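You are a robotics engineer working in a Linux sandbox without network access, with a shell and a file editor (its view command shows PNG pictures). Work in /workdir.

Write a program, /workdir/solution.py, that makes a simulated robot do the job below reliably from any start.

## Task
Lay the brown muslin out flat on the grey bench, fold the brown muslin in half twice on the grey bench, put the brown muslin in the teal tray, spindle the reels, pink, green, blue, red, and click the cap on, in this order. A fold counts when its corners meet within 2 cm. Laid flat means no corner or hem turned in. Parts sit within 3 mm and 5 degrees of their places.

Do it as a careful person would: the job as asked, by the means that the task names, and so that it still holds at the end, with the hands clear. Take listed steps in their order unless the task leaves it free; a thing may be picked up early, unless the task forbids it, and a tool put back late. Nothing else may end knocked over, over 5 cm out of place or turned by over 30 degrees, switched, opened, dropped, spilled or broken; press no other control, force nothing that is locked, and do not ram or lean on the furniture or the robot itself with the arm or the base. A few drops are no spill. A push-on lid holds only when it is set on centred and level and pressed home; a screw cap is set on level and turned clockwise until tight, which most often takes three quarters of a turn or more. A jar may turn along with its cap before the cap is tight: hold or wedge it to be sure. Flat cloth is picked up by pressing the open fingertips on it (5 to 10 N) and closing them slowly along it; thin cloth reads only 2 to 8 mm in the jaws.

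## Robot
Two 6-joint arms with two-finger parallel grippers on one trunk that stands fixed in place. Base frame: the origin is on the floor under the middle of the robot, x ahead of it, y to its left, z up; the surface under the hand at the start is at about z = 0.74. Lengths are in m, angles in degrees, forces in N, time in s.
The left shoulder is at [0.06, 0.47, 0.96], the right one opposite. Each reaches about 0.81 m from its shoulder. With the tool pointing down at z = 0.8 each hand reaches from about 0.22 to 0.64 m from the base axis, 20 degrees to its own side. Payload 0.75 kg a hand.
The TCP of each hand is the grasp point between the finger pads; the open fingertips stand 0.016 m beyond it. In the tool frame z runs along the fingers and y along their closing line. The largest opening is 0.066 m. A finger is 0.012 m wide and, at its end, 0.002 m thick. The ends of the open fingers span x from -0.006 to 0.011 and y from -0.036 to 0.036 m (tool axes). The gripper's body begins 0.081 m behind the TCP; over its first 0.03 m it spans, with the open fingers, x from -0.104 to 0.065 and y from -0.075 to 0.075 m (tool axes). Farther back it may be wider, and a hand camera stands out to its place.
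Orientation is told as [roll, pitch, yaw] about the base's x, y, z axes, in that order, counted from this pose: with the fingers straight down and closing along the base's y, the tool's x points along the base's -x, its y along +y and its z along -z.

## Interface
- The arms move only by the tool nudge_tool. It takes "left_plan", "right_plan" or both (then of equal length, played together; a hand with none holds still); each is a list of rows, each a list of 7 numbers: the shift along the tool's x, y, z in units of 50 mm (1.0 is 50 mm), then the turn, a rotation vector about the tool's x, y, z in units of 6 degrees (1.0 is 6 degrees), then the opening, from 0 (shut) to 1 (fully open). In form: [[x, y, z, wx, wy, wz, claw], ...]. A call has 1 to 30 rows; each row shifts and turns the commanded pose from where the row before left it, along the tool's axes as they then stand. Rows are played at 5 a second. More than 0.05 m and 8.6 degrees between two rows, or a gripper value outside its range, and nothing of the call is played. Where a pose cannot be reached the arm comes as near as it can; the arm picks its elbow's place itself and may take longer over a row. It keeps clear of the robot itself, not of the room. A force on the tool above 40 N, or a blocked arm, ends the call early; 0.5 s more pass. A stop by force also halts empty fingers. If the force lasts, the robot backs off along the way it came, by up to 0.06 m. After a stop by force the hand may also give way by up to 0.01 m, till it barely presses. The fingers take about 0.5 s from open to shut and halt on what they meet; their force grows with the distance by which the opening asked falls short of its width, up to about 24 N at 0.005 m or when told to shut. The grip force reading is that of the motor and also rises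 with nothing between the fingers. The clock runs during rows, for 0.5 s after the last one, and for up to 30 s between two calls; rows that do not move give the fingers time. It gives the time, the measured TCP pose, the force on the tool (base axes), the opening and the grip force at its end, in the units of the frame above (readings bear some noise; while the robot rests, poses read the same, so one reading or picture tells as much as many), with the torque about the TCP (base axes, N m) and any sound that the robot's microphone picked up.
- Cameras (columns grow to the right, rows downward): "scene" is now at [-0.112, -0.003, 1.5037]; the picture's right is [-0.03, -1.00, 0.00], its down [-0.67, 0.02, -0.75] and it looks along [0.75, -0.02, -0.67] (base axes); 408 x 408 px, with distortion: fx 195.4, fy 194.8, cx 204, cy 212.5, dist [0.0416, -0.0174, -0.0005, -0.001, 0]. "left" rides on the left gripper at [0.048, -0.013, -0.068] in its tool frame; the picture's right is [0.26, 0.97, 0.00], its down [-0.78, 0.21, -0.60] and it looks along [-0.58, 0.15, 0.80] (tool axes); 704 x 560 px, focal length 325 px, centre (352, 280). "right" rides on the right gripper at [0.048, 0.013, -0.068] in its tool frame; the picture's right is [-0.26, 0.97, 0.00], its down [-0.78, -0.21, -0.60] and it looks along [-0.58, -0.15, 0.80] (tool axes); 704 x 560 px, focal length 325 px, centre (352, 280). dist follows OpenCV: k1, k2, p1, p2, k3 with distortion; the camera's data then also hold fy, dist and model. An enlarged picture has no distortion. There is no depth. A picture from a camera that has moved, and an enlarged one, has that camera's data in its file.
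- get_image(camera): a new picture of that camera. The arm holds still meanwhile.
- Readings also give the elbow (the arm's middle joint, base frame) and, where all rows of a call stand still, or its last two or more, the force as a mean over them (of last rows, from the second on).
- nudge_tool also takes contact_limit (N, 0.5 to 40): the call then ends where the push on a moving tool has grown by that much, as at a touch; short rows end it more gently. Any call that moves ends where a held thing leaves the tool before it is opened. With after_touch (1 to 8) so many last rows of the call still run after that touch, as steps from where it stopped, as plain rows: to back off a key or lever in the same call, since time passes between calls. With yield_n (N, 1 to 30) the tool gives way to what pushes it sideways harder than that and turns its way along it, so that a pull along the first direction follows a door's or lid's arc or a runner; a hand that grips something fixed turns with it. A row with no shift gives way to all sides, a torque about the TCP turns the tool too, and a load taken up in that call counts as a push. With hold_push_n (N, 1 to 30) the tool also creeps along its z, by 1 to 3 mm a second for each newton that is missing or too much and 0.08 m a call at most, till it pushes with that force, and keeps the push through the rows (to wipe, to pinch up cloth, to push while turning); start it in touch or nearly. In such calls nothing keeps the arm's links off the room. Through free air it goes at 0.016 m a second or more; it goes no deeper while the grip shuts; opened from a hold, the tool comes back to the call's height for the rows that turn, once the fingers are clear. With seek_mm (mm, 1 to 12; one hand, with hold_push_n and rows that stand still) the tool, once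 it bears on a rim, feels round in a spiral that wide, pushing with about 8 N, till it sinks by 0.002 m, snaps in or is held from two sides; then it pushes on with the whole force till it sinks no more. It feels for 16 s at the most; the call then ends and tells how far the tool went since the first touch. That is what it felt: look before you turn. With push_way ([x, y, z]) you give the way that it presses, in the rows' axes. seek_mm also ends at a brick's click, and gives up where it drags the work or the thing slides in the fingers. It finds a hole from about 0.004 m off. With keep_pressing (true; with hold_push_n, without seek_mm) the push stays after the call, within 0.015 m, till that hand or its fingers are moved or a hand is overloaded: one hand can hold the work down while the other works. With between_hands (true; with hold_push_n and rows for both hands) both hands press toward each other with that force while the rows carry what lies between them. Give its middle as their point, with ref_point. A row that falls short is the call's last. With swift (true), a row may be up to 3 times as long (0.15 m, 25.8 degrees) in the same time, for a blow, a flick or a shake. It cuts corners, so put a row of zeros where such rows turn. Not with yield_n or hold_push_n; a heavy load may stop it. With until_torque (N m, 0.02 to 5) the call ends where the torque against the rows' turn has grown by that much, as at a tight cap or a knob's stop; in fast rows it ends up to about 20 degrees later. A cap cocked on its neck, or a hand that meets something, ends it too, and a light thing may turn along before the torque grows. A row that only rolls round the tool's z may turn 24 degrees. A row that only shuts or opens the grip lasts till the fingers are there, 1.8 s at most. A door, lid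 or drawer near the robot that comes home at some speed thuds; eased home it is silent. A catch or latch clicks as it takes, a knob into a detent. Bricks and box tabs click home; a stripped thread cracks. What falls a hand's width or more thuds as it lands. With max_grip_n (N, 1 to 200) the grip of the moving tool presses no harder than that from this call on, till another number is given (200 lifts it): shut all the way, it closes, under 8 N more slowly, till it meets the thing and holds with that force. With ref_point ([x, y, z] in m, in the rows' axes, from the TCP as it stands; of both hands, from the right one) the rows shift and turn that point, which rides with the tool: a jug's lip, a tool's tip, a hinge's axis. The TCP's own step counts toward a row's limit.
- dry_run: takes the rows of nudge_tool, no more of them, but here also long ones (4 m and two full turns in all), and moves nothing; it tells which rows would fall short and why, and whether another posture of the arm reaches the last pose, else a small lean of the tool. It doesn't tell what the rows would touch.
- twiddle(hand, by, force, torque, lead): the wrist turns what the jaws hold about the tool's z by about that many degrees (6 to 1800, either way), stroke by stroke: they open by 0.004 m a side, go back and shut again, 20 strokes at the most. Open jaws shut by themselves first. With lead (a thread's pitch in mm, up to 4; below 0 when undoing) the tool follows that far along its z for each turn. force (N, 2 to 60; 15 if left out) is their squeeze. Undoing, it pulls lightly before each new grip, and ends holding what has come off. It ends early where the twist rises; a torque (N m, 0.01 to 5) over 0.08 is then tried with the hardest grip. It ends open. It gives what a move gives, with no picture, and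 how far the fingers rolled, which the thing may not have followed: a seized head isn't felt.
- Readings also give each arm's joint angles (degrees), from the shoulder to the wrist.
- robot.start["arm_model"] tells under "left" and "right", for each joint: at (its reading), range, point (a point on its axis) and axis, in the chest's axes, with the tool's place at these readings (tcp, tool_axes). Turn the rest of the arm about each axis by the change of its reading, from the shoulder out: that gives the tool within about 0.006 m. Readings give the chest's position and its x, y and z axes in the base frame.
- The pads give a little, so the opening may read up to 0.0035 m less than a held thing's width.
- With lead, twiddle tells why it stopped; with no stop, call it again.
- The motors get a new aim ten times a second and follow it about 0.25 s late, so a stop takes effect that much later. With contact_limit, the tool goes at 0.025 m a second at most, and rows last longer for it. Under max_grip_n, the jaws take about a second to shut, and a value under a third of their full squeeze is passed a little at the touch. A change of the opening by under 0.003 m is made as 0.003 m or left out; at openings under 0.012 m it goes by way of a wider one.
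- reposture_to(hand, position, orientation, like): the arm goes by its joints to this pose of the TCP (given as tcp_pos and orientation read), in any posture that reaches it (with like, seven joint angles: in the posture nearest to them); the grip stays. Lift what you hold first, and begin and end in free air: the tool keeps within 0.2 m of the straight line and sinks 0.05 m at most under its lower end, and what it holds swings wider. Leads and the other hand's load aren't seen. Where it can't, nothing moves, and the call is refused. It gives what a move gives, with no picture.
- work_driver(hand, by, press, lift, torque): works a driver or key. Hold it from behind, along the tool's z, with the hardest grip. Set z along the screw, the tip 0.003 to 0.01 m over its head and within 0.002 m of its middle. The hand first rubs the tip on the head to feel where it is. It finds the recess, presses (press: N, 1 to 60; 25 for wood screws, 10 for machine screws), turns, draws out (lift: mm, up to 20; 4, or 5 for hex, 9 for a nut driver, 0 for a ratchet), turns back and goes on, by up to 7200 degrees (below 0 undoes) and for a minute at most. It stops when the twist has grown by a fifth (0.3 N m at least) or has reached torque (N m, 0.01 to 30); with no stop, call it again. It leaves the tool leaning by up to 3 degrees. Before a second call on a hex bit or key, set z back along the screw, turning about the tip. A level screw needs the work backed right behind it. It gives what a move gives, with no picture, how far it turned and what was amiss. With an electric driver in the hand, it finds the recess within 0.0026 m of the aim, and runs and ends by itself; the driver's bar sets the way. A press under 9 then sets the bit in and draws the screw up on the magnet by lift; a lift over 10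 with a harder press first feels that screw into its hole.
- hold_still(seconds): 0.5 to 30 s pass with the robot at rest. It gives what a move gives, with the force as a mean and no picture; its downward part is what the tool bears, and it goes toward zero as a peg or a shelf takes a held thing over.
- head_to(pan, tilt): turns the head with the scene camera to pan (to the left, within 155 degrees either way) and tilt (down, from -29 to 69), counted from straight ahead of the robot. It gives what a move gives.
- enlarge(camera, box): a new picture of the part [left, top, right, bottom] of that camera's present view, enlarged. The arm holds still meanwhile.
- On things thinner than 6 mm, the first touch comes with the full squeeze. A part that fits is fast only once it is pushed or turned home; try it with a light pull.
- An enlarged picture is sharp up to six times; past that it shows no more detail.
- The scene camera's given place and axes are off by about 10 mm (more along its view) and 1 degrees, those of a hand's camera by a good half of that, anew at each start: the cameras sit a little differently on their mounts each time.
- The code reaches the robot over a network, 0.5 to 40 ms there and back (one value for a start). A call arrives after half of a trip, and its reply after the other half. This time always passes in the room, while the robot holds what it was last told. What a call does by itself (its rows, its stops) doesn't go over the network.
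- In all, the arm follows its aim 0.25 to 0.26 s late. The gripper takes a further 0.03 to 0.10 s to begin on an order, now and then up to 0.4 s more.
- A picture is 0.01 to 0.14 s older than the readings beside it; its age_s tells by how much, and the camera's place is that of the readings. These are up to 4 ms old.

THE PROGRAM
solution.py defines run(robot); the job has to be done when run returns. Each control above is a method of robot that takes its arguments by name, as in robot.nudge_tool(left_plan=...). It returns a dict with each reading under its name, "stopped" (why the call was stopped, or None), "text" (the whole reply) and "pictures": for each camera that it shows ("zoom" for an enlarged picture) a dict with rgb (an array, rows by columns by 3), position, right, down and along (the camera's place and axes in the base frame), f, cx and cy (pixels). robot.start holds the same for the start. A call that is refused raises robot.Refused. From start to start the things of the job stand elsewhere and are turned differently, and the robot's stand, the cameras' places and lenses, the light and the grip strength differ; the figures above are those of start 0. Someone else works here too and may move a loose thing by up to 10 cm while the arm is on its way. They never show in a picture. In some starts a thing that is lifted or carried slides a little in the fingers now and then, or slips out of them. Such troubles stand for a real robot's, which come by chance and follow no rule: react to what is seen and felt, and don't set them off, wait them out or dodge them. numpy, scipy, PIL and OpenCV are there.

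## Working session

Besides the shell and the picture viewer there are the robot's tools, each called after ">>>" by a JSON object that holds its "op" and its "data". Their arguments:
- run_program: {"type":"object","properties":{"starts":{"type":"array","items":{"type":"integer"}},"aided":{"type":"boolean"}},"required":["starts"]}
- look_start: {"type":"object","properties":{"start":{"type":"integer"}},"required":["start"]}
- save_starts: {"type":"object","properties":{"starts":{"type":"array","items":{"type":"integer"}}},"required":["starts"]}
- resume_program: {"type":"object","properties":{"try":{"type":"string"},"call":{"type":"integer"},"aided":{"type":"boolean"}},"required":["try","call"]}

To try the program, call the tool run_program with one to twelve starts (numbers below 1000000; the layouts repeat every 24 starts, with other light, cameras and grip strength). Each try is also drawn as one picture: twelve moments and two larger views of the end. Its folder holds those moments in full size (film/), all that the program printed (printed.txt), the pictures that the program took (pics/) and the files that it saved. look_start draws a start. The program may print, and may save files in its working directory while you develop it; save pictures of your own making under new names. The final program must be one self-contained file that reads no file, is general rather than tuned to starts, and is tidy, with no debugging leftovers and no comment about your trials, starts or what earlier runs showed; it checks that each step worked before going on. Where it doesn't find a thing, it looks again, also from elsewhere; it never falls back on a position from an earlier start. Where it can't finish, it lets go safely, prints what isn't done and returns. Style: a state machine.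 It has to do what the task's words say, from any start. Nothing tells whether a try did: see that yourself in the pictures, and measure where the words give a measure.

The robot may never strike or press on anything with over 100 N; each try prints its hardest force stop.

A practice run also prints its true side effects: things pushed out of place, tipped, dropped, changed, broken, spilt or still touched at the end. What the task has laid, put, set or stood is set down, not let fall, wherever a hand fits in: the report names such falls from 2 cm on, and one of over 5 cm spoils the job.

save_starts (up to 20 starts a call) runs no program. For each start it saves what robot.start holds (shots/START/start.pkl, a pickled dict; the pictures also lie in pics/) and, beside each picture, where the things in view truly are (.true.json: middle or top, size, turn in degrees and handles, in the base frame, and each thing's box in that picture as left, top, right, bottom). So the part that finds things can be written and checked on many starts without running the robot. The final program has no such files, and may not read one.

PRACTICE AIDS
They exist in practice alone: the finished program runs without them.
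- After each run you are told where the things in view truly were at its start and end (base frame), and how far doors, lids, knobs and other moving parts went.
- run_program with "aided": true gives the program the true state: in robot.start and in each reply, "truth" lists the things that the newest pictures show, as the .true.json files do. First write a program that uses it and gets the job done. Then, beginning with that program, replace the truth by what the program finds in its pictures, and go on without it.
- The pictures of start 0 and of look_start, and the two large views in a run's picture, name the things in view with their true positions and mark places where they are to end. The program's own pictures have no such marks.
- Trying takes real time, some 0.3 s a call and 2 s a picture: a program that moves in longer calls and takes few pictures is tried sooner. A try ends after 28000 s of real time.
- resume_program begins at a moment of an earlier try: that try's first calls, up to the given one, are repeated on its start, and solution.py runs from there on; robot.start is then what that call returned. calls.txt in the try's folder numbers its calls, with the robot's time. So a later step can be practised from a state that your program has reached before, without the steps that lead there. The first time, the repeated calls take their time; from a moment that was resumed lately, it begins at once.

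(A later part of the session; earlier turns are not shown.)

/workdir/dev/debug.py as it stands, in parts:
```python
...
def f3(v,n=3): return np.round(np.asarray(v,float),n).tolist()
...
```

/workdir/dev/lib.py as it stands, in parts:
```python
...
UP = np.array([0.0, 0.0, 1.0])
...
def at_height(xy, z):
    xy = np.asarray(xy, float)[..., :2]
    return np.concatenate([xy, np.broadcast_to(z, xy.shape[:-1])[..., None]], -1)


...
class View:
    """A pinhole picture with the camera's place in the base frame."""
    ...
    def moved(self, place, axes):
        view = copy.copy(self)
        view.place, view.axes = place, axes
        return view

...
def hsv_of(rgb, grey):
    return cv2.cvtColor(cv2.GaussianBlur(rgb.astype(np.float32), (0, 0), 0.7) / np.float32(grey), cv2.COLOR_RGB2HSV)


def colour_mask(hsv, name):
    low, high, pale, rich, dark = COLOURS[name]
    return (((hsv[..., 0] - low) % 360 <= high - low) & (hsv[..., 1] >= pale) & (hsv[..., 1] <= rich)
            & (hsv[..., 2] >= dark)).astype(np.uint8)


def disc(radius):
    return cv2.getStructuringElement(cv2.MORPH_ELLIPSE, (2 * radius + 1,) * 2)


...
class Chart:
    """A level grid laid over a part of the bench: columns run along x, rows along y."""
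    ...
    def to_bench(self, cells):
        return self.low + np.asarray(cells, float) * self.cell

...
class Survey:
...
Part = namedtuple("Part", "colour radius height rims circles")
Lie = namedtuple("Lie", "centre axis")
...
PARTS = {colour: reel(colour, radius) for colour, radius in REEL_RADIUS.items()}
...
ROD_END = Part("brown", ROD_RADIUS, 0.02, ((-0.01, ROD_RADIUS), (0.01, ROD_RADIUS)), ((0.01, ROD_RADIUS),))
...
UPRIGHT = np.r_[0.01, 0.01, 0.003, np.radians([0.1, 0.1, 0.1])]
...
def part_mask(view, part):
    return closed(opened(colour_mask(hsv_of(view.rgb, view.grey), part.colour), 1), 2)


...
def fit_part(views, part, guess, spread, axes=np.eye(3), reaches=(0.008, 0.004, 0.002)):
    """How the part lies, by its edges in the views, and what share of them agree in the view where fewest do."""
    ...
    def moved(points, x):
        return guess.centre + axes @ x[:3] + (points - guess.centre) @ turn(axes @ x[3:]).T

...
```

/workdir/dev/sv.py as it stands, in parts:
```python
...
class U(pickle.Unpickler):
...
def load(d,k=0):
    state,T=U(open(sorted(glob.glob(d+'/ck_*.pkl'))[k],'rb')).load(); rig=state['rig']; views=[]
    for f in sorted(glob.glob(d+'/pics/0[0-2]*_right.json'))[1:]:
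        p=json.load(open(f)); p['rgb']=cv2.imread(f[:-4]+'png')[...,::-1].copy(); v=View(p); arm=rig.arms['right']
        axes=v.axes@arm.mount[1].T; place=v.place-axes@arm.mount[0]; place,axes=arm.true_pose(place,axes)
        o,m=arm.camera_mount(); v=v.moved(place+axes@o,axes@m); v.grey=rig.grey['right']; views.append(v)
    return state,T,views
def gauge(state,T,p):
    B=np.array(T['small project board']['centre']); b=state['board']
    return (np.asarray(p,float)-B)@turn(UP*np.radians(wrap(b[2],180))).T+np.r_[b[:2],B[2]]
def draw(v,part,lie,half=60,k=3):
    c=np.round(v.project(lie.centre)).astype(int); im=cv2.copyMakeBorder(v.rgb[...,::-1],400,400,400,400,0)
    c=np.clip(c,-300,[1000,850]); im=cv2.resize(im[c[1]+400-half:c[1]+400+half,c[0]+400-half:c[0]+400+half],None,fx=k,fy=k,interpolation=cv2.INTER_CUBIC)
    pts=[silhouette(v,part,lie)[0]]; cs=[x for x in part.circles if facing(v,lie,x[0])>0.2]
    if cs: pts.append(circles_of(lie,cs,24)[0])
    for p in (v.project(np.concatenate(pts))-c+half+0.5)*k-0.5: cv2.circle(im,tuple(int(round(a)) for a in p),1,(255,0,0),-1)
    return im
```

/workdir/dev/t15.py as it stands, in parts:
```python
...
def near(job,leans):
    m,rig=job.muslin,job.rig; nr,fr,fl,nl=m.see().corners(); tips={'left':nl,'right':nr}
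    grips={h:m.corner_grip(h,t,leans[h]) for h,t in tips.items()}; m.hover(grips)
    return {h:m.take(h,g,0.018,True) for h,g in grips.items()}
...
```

View /workdir/view/a.png

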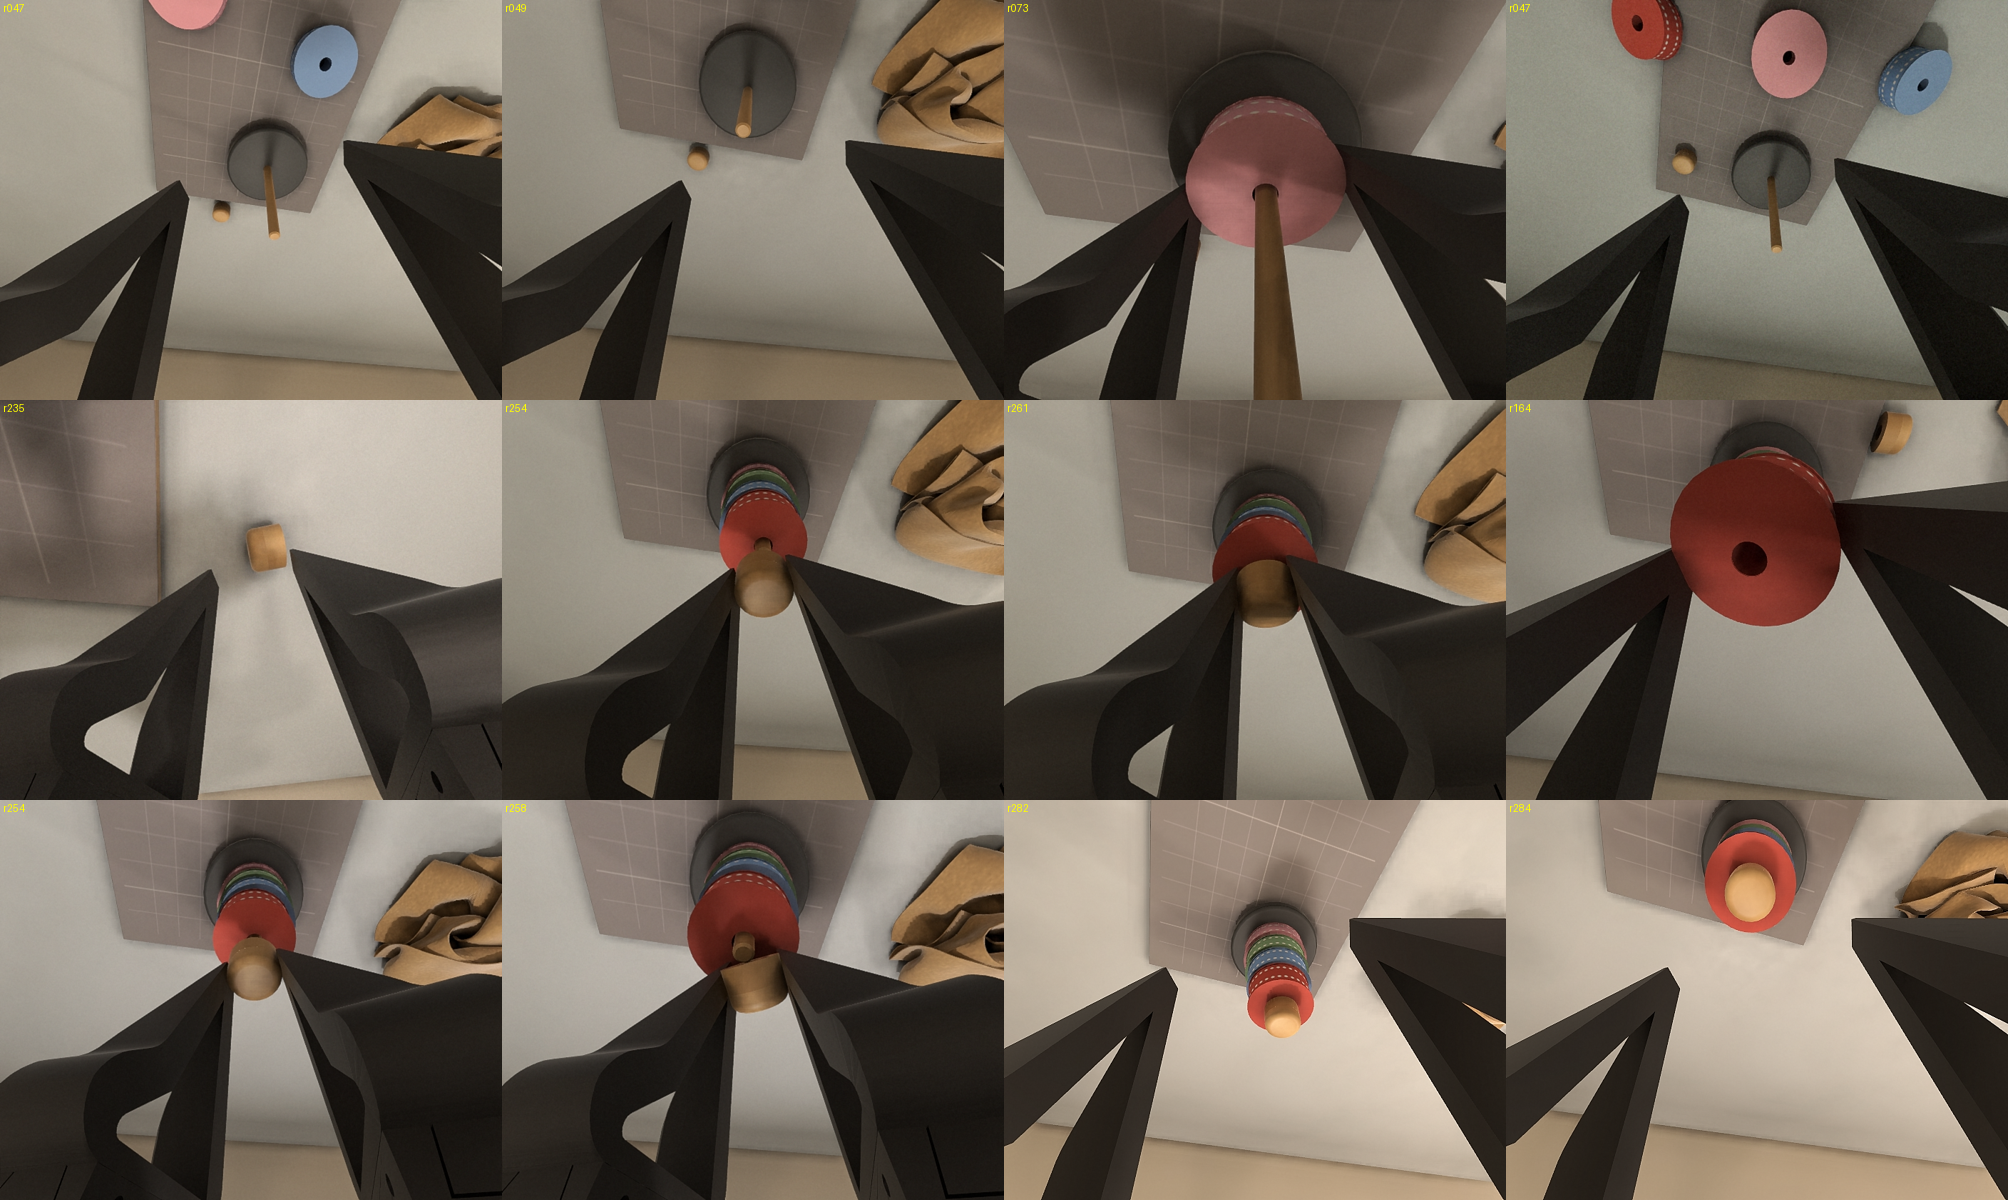

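```bash
cd /workdir && sed -n 1,148p src/c_vision.py; cat dev/sv.py
```

```text
# ---------------------------------------------------------------- seeing

# Hue range (degrees), saturation range and least brightness, relative to the grey of the bench.
COLOURS = {"pink": (-28, -1, 0.17, 0.45, 0.55), "red": (-4, 14, 0.46, 0.85, 0.3), "green": (72, 125, 0.15, 0.6, 0.3),
           "blue": (204, 232, 0.19, 0.6, 0.3), "teal": (165, 203, 0.13, 0.75, 0.15), "brown": (19, 42, 0.27, 0.85, 0.1),
           "board": (-60, 24, 0.035, 0.17, 0.5)}


def sample(image, uv):
    """Bilinear values of the image at the pixels."""
    uv = np.asarray(uv, np.float32)
    flat = uv.reshape(len(uv), -1, 2)
    values = cv2.remap(image, flat[..., 0], flat[..., 1], cv2.INTER_LINEAR, borderMode=cv2.BORDER_REPLICATE)
    return values.reshape(uv.shape[:-1] + image.shape[2:])


def bench_grey(view):
    """The colour that the grey bench has in this picture."""
    grid = np.stack(np.meshgrid(np.arange(0.3, 0.9, 0.01), np.arange(-0.6, 0.5, 0.01)), -1).reshape(-1, 2)
    points = at_height(grid, BENCH_Z)
    colours = sample(view.rgb, view.project(points[view.sees(points)])[:, None])[:, 0].astype(float)
    low, high = np.percentile(colours.min(1), [55, 90])
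    return np.median(colours[(colours.min(1) >= low) & (colours.min(1) <= high)], 0)


def hsv_of(rgb, grey):
    return cv2.cvtColor(cv2.GaussianBlur(rgb.astype(np.float32), (0, 0), 0.7) / np.float32(grey), cv2.COLOR_RGB2HSV)


def colour_mask(hsv, name):
    low, high, pale, rich, dark = COLOURS[name]
    return (((hsv[..., 0] - low) % 360 <= high - low) & (hsv[..., 1] >= pale) & (hsv[..., 1] <= rich)
            & (hsv[..., 2] >= dark)).astype(np.uint8)


def disc(radius):
    return cv2.getStructuringElement(cv2.MORPH_ELLIPSE, (2 * radius + 1,) * 2)


def opened(mask, radius):
    return cv2.morphologyEx(mask, cv2.MORPH_OPEN, disc(radius))


def closed(mask, radius):
    return cv2.morphologyEx(mask, cv2.MORPH_CLOSE, disc(radius))


def blobs(mask, least=1):
    """The connected parts of a mask as (mask, area, centre), largest first."""
    count, labels, stats, centres = cv2.connectedComponentsWithStats(mask)
    order = sorted(range(1, count), key=lambda k: -stats[k, cv2.CC_STAT_AREA])[:12]
    return [((labels == k).astype(np.uint8), stats[k, cv2.CC_STAT_AREA], centres[k])
            for k in order if stats[k, cv2.CC_STAT_AREA] >= least]


def outline(mask):
    return max(cv2.findContours(mask, cv2.RETR_EXTERNAL, cv2.CHAIN_APPROX_NONE)[0], key=len)[:, 0]


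def filled(mask, contour):
    return cv2.fillPoly(np.zeros_like(mask), [np.round(contour).astype(np.int32)], 1)


def find_edges(view, points, tangents, reach, hidden=None, image=None, falling=None):
    """Look across the projected model edges for the nearest strong step in colour.

    Where falling is set, only a step down toward the tangent's right (seen from above) counts.
    Gives the pixels found, the unit normals there, and which of the points found one."""
    image = np.log(view.rgb.astype(np.float32) + 15) if image is None else image[..., None]
    uv = view.project(points)
    along = unit(view.project(points + 0.001 * tangents) - uv)
    normal = perp(along)
    steps = np.arange(-reach - 1, reach + 1.01, 0.5)
    line = uv[:, None] + steps[None, :, None] * normal[:, None]
    profile = sum(sample(image, line + k * along[:, None]) for k in range(-2, 3)) / 5
    profile = (profile[:, :-2] + 2 * profile[:, 1:-1] + profile[:, 2:]) / 4
    change = profile[:, 2:] - profile[:, :-2]
    strength = np.linalg.norm(change, axis=-1)
    steps = steps[2:-2]
    peaks = np.zeros_like(strength, bool)
    peaks[:, 1:-1] = (strength[:, 1:-1] >= strength[:, :-2]) & (strength[:, 1:-1] > strength[:, 2:])
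    if falling is not None:
        peaks &= (change.sum(-1) < 0) | ~falling[:, None]
    best = np.clip(np.argmax(peaks * np.sqrt(strength) * np.exp(-0.7 * (steps / reach) ** 2), 1), 1, len(steps) - 2)
    before, peak, after = (strength[np.arange(len(uv)), best + k] for k in (-1, 0, 1))
    shift = steps[best] + 0.5 * np.clip((before - after) / np.minimum(2 * (before - 2 * peak + after), -1e-9), -1, 1)
    pixels = uv + shift[:, None] * normal
    found = view.sees(points, 4) & (peak > 0.035) & peaks.any(1)
    if hidden is not None:
        found &= sample(hidden, pixels[:, None] + [[-3], [0], [3]] * normal[:, None]).max(1) == 0
    return pixels, normal, found


def faces(view, points, tangents):
    """Whether the camera stands on the outer side of these edges, which run anticlockwise."""
    return np.sum((points - view.place)[:, :2] * perp(tangents[:, :2]), 1) > 0


def tealness(view):
    levels = np.log(view.rgb.astype(np.float32) + 15)
    return 2 * (levels[..., 1] + levels[..., 2]) - 4 * levels[..., 0]


def polygon_edges(corners, z, count, inset=0.012):
    """Points along the sides of a level polygon, and the sides' directions there."""
    points, tangents = [], []
    for a, b in zip(corners, np.roll(corners, -1, 0)):
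        way = unit(b - a)
        points.append(np.linspace(a + inset * way, b - inset * way, count))
        tangents.append(np.tile(way, (count, 1)))
    return at_height(np.concatenate(points), z), at_height(np.concatenate(tangents), 0.0)


def circle_edges(centre, normal, radius, count):
    angles = np.linspace(0, 2 * np.pi, count, endpoint=False)
    spokes = at_height(np.stack([np.cos(angles), np.sin(angles)], -1), 0.0) @ turn_onto(UP, normal).T
    return centre + radius * spokes, np.cross(normal, spokes)


class Chart:
    """A level grid laid over a part of the bench: columns run along x, rows along y."""

    def __init__(self, low, high, cell):
        self.low, self.cell = np.asarray(low, float), cell
        self.shape = tuple(np.ceil((np.asarray(high) - self.low) / cell).astype(int)[::-1] + 1)

    def to_bench(self, cells):
        return self.low + np.asarray(cells, float) * self.cell

    def to_cells(self, xy):
        return (np.asarray(xy, float)[..., :2] - self.low) / self.cell

    def points(self, z):
        return at_height(self.to_bench(np.stack(np.meshgrid(*map(np.arange, self.shape[::-1])), -1)), z)

    def draw(self, view, image, z):
        """The image of that view as seen from straight above, true at the height z."""
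        points = self.points(z)
        top = sample(image, view.project(points))
        top[~view.sees(points, 0)] = 0
        return top


def best_rectangle(chart, score, size, yaws, allowed=True):
    """Middle and yaw of the rectangle of that size that gathers the most score inside and the least around it."""
    best, half = (-np.inf, None), int(np.ceil((norm(size) / 2 + 0.03) / chart.cell))
# calibrated survey views of a run
import sys,pickle,glob,json,os,time,numpy as np,cv2
exec(open('/workdir/dev/lib.py').read())
def f3(v,n=3): return np.round(np.asarray(v,float),n).tolist()
class U(pickle.Unpickler):
    def persistent_load(s,n): return globals()[n]
def load(d,k=0):
    state,T=U(open(sorted(glob.glob(d+'/ck_*.pkl'))[k],'rb')).load(); rig=state['rig']; views=[]
    for f in sorted(glob.glob(d+'/pics/0[0-2]*_right.json'))[1:]:
        p=json.load(open(f)); p['rgb']=cv2.imread(f[:-4]+'png')[...,::-1].copy(); v=View(p); arm=rig.arms['right']
        axes=v.axes@arm.mount[1].T; place=v.place-axes@arm.mount[0]; place,axes=arm.true_pose(place,axes)
        o,m=arm.camera_mount(); v=v.moved(place+axes@o,axes@m); v.grey=rig.grey['right']; views.append(v)
    return state,T,views
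def gauge(state,T,p):
    B=np.array(T['small project board']['centre']); b=state['board']
    return (np.asarray(p,float)-B)@turn(UP*np.radians(wrap(b[2],180))).T+np.r_[b[:2],B[2]]
def draw(v,part,lie,half=60,k=3):
    c=np.round(v.project(lie.centre)).astype(int); im=cv2.copyMakeBorder(v.rgb[...,::-1],400,400,400,400,0)
    c=np.clip(c,-300,[1000,850]); im=cv2.resize(im[c[1]+400-half:c[1]+400+half,c[0]+400-half:c[0]+400+half],None,fx=k,fy=k,interpolation=cv2.INTER_CUBIC)
    pts=[silhouette(v,part,lie)[0]]; cs=[x for x in part.circles if facing(v,lie,x[0])>0.2]
    if cs: pts.append(circles_of(lie,cs,24)[0])
    for p in (v.project(np.concatenate(pts))-c+half+0.5)*k-0.5: cv2.circle(im,tuple(int(round(a)) for a in p),1,(255,0,0),-1)
    return im
```

```bash
cd /workdir && cat > dev/rv.py <<'E'
# hand pictures of a reel run, with the truth in the calibrated frame
exec(open('/workdir/dev/sv.py').read())
def log(*a): pass
class Run:
    def __init__(s,d):
        s.d=d; s.state,s.T0=U(open(sorted(glob.glob(d+'/ck_*.pkl'))[0],'rb')).load()
    def ld(s,n):
        D,T=pickle.load(open(f'{s.d}/r{int(n):03d}.pkl','rb')); v=View.__new__(View); v.__dict__=D; return v,T
    def g(s,p): return gauge(s.state,s.T0,p)
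    def cks(s): return [(int(l.split()[0]),l.split()[1]) for l in open(s.d+'/ck.txt')]
    def has(s,n): return os.path.exists(f'{s.d}/r{int(n):03d}.pkl')
    def tips(s):
        c=s.cks(); return [b[0] for a,b in zip(c,c[1:]) if a[1] in('check_reel','move_tray_aside') and s.has(b[0]) and s.has(b[0]-2)]
def tile(ims,n,f='/workdir/view/a.png'):
    cv2.imwrite(f,np.vstack([np.hstack((ims[i:i+n]+[np.zeros_like(ims[0])]*n)[:n]) for i in range(0,len(ims),n)]))
E
cat > /tmp/q1.py <<'E'
exec(open('/workdir/dev/rv.py').read())
ims=[]
for s in (24,25,26,27,31,36):
    R=Run(f'/workdir/runs/114_start{s}')
    for n in [R.tips()[0],R.tips()[-1]]:
        for k in (n-2,n):
            v,T=R.ld(k); tip=R.g(np.r_[T['reel spindle']['centre'][:2],0.861])
            lie=Lie(tip-0.01*UP,UP); im=draw(v,ROD_END,lie,30,4); 
            m=v.moved(v.place,v.axes); m.rgb=np.repeat(part_mask(v,ROD_END)[...,None]*255,3,2).astype(np.uint8)
            cv2.putText(im,f'{s}:{k}',(2,14),0,0.5,(0,0,255),1); ims+= [im,draw(m,ROD_END,lie,30,4)]
tile(ims,8)
E
OMP_NUM_THREADS=1 python /tmp/q1.py
```

```text
(no output)
```

View /workdir/view/a.png

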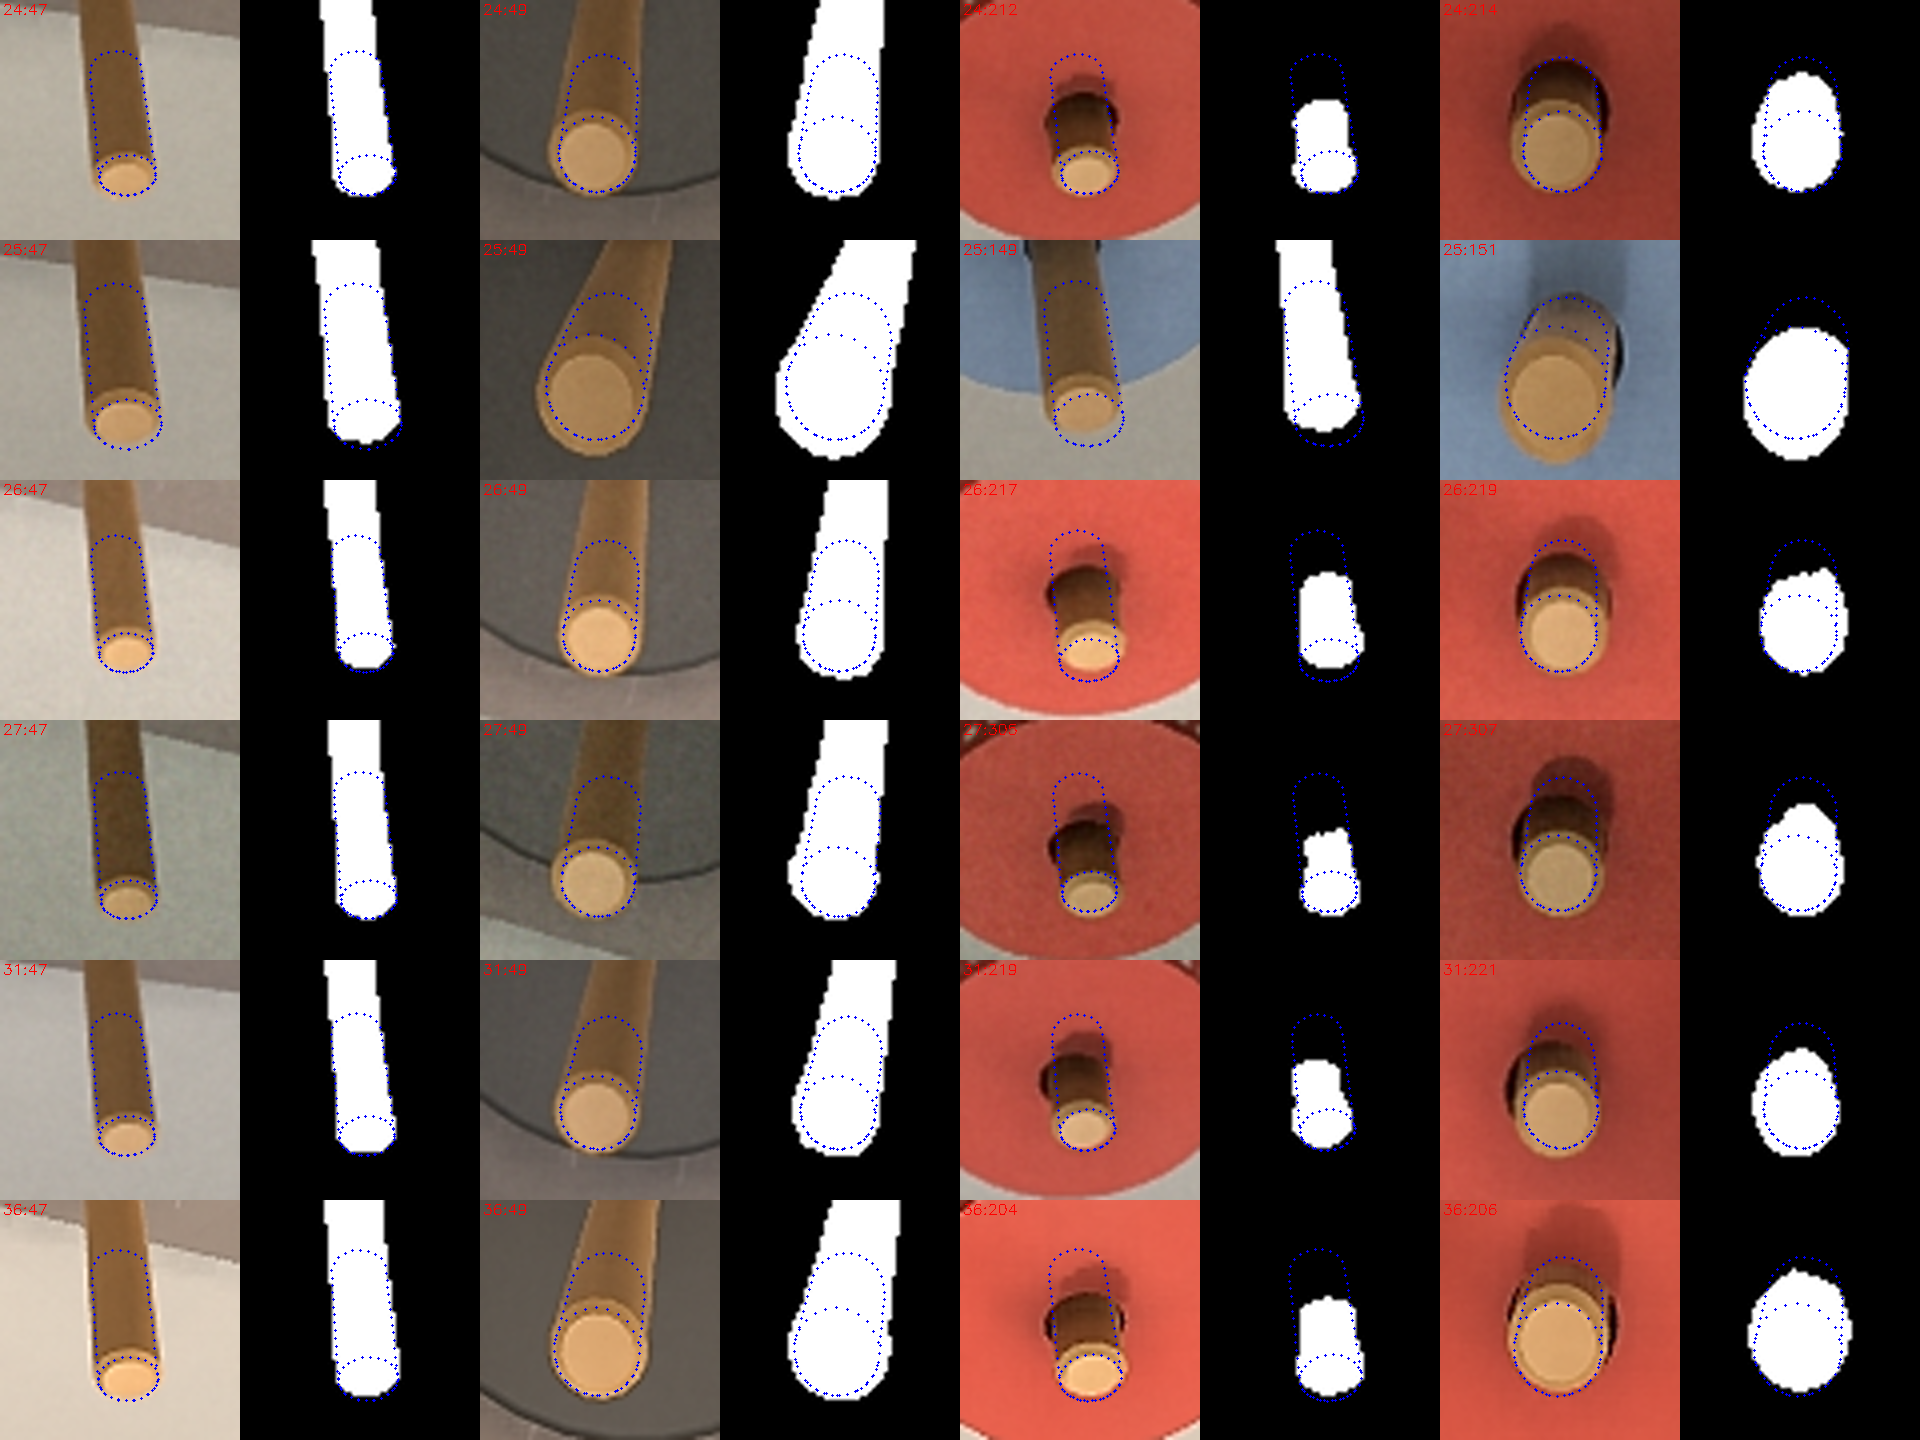

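```bash
cd /workdir && cat > /tmp/q2.py <<'E'
exec(open('/workdir/dev/rv.py').read())
def guess_tip(views, near):
    chart, scores = Chart(near[:2] - 0.04, near[:2] + 0.04, 0.0005), []
    for view in views:
        hsv = chart.draw(view, hsv_of(view.rgb, view.grey), near[2])
        bright = hsv[..., 2] * colour_mask(hsv, "brown")
        inner, outer = (cv2.filter2D(bright, -1, disc(radius) / disc(radius).sum()) for radius in (7, 14))
        scores.append(inner - outer)
    score = np.min(scores, 0)
    return at_height(chart.to_bench(np.unravel_index(score.argmax(), score.shape)[::-1]), near[2]), score.max()
data=[]
for s in (24,25,26,27,31,36):
    R=Run(f'/workdir/runs/114_start{s}')
    for n in R.tips():
        (a,T),(b,_)=R.ld(n-2),R.ld(n); tip=R.g(np.r_[T['reel spindle']['centre'][:2],0.861])
        g,sc=guess_tip([a,b],tip+[0.01,0.005,0]); data.append((s,n,[a,b],tip,g,sc))
for top,ch,reaches in ((0.003,0.001,()),(0.003,0.001,(0.002,)),(0.003,0.0015,(0.002,)),(0.0028,0.0012,(0.002,)),(0.003,0.002,(0.002,))):
    P=Part('brown',0.004,0.002,((-ch,0.004),(0.0,top)),((1e-6,top),)); out=[]
    for s,n,vs,tip,g,sc in data:
        lie,ag=fit_part(vs,P,Lie(g,UP),UPRIGHT,reaches=reaches); out.append(np.r_[(g-tip)[:2]*1000,sc,(lie.centre-tip)*1000,ag])
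    out=np.array(out); print(top,ch,reaches,'mean',f3(out.mean(0),2),'sd',f3(out.std(0),2),'min',f3(out.min(0)[[2,-1]],2))
    if ch==0.001 and reaches:
        for d,o in zip(data,out): print('   ',d[0],d[1],f3(o,2))
ims=[]
for s,k in ((36,282),(36,284),(24,268),(24,270)):
    R=Run(f'/workdir/runs/114_start{s}'); v,T=R.ld(k); c=R.g(T['wooden end cap']['centre']); lie,ag=fit_part([v],PARTS['cap'],Lie(c,UP),UPRIGHT,reaches=(0.002,)); ims.append(draw(v,PARTS['cap'],lie,50,4)); print(s,k,f3((lie.centre-c)*1000,1),ag)
for s,k in ((36,271),(36,278),(24,254),(24,261),(27,344),(27,351),(31,254),(31,258)):
    R=Run(f'/workdir/runs/114_start{s}'); v,T=R.ld(k); t=T['wooden end cap']; c=R.g(t['centre']); ims.append(draw(v,PARTS['cap'],Lie(c,UP),66,3)); ims[-1]=cv2.resize(ims[-1],(400,400)); print(s,k,t,T['reel spindle']['centre'],T['reel spindle']['tilt'])
    m=part_mask(v,PARTS['cap']); w=v.moved(v.place,v.axes); w.rgb=np.repeat(m[...,None]*255,3,2).astype(np.uint8); ims[-1][:133,:133]=draw(w,PARTS['cap'],Lie(c,UP),66,1)[:132,:132].repeat(1,0).tolist() if 0 else cv2.resize(draw(w,PARTS['cap'],Lie(c,UP),66,3),(133,133))
tile(ims,4)
E
OMP_NUM_THREADS=1 python /tmp/q2.py
```

```text
0.003 0.001 () mean [-0.39, -0.21, 0.65, 0.01, -0.12, 0.3, 0.83] sd [0.5, 0.41, 0.06, 0.5, 0.42, 0.83, 0.14] min [0.46, 0.39]
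0.003 0.001 (0.002,) mean [-0.39, -0.21, 0.65, 0.16, -0.08, 0.12, 0.87] sd [0.5, 0.41, 0.06, 0.5, 0.43, 1.12, 0.09] min [0.46, 0.46]
    24 49 [0.5, -0.5, 0.61, -0.07, -0.4, 1.12, 0.88]
    24 86 [0.5, 0.0, 0.6, 0.28, -0.1, 0.66, 0.89]
    24 119 [-0.5, -0.5, 0.6, 0.06, -0.71, 0.26, 0.79]
    24 155 [0.0, -0.5, 0.63, 0.72, -0.37, -0.07, 0.92]
    24 182 [0.0, -0.5, 0.67, 0.24, -0.47, 1.14, 0.86]
    24 214 [-0.5, -0.5, 0.63, -0.43, -0.7, 1.27, 0.83]
    25 49 [0.0, 0.0, 0.53, 1.06, -0.19, -1.26, 0.92]
    25 83 [-1.0, -0.5, 0.62, 0.31, -0.66, -0.87, 0.86]
    25 118 [-0.5, -1.0, 0.52, -0.06, -1.08, -0.78, 0.46]
    25 151 [-0.5, -1.0, 0.46, 1.76, 0.02, -3.66, 0.93]
    26 49 [-0.5, 0.0, 0.64, 0.31, 0.15, -0.11, 0.82]
    26 84 [0.0, 0.0, 0.67, 0.59, 0.47, 0.21, 0.86]
    26 118 [-0.5, 0.0, 0.62, 0.25, 0.38, -0.35, 0.79]
    26 151 [-1.5, 0.0, 0.63, -0.35, 0.16, -0.45, 0.92]
    26 187 [-1.5, 0.5, 0.66, 0.43, 0.83, -1.64, 0.85]
    26 219 [-1.5, 0.0, 0.64, 0.54, 0.68, -2.11, 0.94]
    27 49 [-0.5, -0.5, 0.74, -0.21, -0.45, 1.03, 0.96]
    27 90 [-1.0, 0.0, 0.71, -0.29, 0.35, 0.59, 0.94]
    27 131 [0.0, 0.0, 0.71, -0.28, -0.14, 1.33, 0.9]
    27 173 [-0.5, 0.0, 0.65, -0.38, 0.05, 1.27, 0.94]
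    27 209 [0.0, 0.0, 0.69, -0.42, -0.06, 1.73, 0.88]
    27 243 [0.0, 0.0, 0.71, -0.32, 0.01, 1.52, 0.97]
    27 273 [0.0, 0.0, 0.68, -0.28, 0.04, 1.36, 0.93]
    27 307 [0.0, 0.5, 0.76, -0.19, 0.16, 1.63, 0.88]
    31 49 [0.0, 0.0, 0.62, 0.1, -0.08, 0.62, 0.89]
    31 78 [0.0, -0.5, 0.65, 0.79, -0.19, -0.2, 0.82]
    31 115 [-0.5, -1.0, 0.62, 0.18, -0.8, -0.21, 0.79]
    31 151 [0.0, -0.5, 0.69, 0.74, -0.27, 0.16, 0.94]
    31 189 [-1.0, -0.5, 0.71, -0.26, -0.25, -0.03, 0.88]
    31 221 [0.0, -1.0, 0.65, 0.93, -0.29, -1.0, 0.85]
    36 49 [-0.5, 0.0, 0.61, -0.02, 0.1, 0.14, 0.86]
    36 86 [-0.5, 0.5, 0.61, 0.41, 0.88, -0.49, 0.88]
    36 120 [0.0, 0.5, 0.64, 0.27, 0.4, 0.26, 0.93]
    36 149 [-0.5, -0.5, 0.69, -0.08, -0.24, 0.5, 0.89]
    36 169 [-0.5, 0.0, 0.7, 0.24, 0.01, 0.37, 0.94]
    36 206 [-1.0, 0.0, 0.71, -0.75, -0.1, 0.4, 0.92]
0.003 0.0015 (0.002,) mean [-0.39, -0.21, 0.65, 0.22, -0.07, 0.32, 0.88] sd [0.5, 0.41, 0.06, 0.49, 0.44, 1.09, 0.09] min [0.46, 0.46]
0.0028 0.0012 (0.002,) mean [-0.39, -0.21, 0.65, 0.13, -0.09, 0.28, 0.89] sd [0.5, 0.41, 0.06, 0.5, 0.42, 1.13, 0.08] min [0.46, 0.46]
0.003 0.002 (0.002,) mean [-0.39, -0.21, 0.65, 0.32, -0.05, 0.34, 0.89] sd [0.5, 0.41, 0.06, 0.48, 0.44, 1.03, 0.08] min [0.46, 0.47]
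36 282 [-0.6, -0.1, 1.2] 0.9791666666666666
36 284 [-0.2, 0.3, 1.9] 1.0
24 268 [0.5, 0.5, 0.1] 0.9791666666666666
24 270 [0.4, 0.1, 1.6] 1.0
36 271 {'name': 'wooden end cap', 'centre': [0.511, -0.192, 0.886], 'size': [0.022, 0.022, 0.017], 'yaw': -86.0, 'tilt': 1, 'foot_top_z': [0.877, 0.894]} [0.514, -0.192, 0.805] 0
36 278 {'name': 'wooden end cap', 'centre': [0.515, -0.192, 0.861], 'size': [0.022, 0.022, 0.017], 'yaw': -85.0, 'tilt': 4, 'foot_top_z': [0.852, 0.871]} [0.514, -0.192, 0.805] 0
24 254 {'name': 'wooden end cap', 'centre': [0.565, -0.246, 0.885], 'size': [0.022, 0.022, 0.017], 'yaw': 144.0, 'tilt': 2, 'foot_top_z': [0.876, 0.894]} [0.564, -0.245, 0.805] 0
24 261 {'name': 'wooden end cap', 'centre': [0.57, -0.243, 0.864], 'size': [0.022, 0.022, 0.017], 'yaw': 132.0, 'tilt': 30, 'foot_top_z': [0.849, 0.878]} [0.566, -0.245, 0.806] 1
27 344 {'name': 'wooden end cap', 'centre': [0.518, -0.188, 0.884], 'size': [0.022, 0.022, 0.017], 'yaw': -170.0, 'tilt': 1, 'foot_top_z': [0.876, 0.893]} [0.518, -0.189, 0.805] 0
27 351 {'name': 'wooden end cap', 'centre': [0.519, -0.188, 0.861], 'size': [0.022, 0.022, 0.017], 'yaw': -171.0, 'tilt': 3, 'foot_top_z': [0.851, 0.87]} [0.518, -0.188, 0.805] 0
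31 254 {'name': 'wooden end cap', 'centre': [0.563, -0.244, 0.884], 'size': [0.022, 0.022, 0.017], 'yaw': -126.0, 'tilt': 0, 'foot_top_z': [0.875, 0.892]} [0.564, -0.243, 0.805] 0
31 258 {'name': 'wooden end cap', 'centre': [0.573, -0.237, 0.865], 'size': [0.022, 0.022, 0.017], 'yaw': -104.0, 'tilt': 65, 'foot_top_z': [0.848, 0.882]} [0.564, -0.243, 0.805] 0
```

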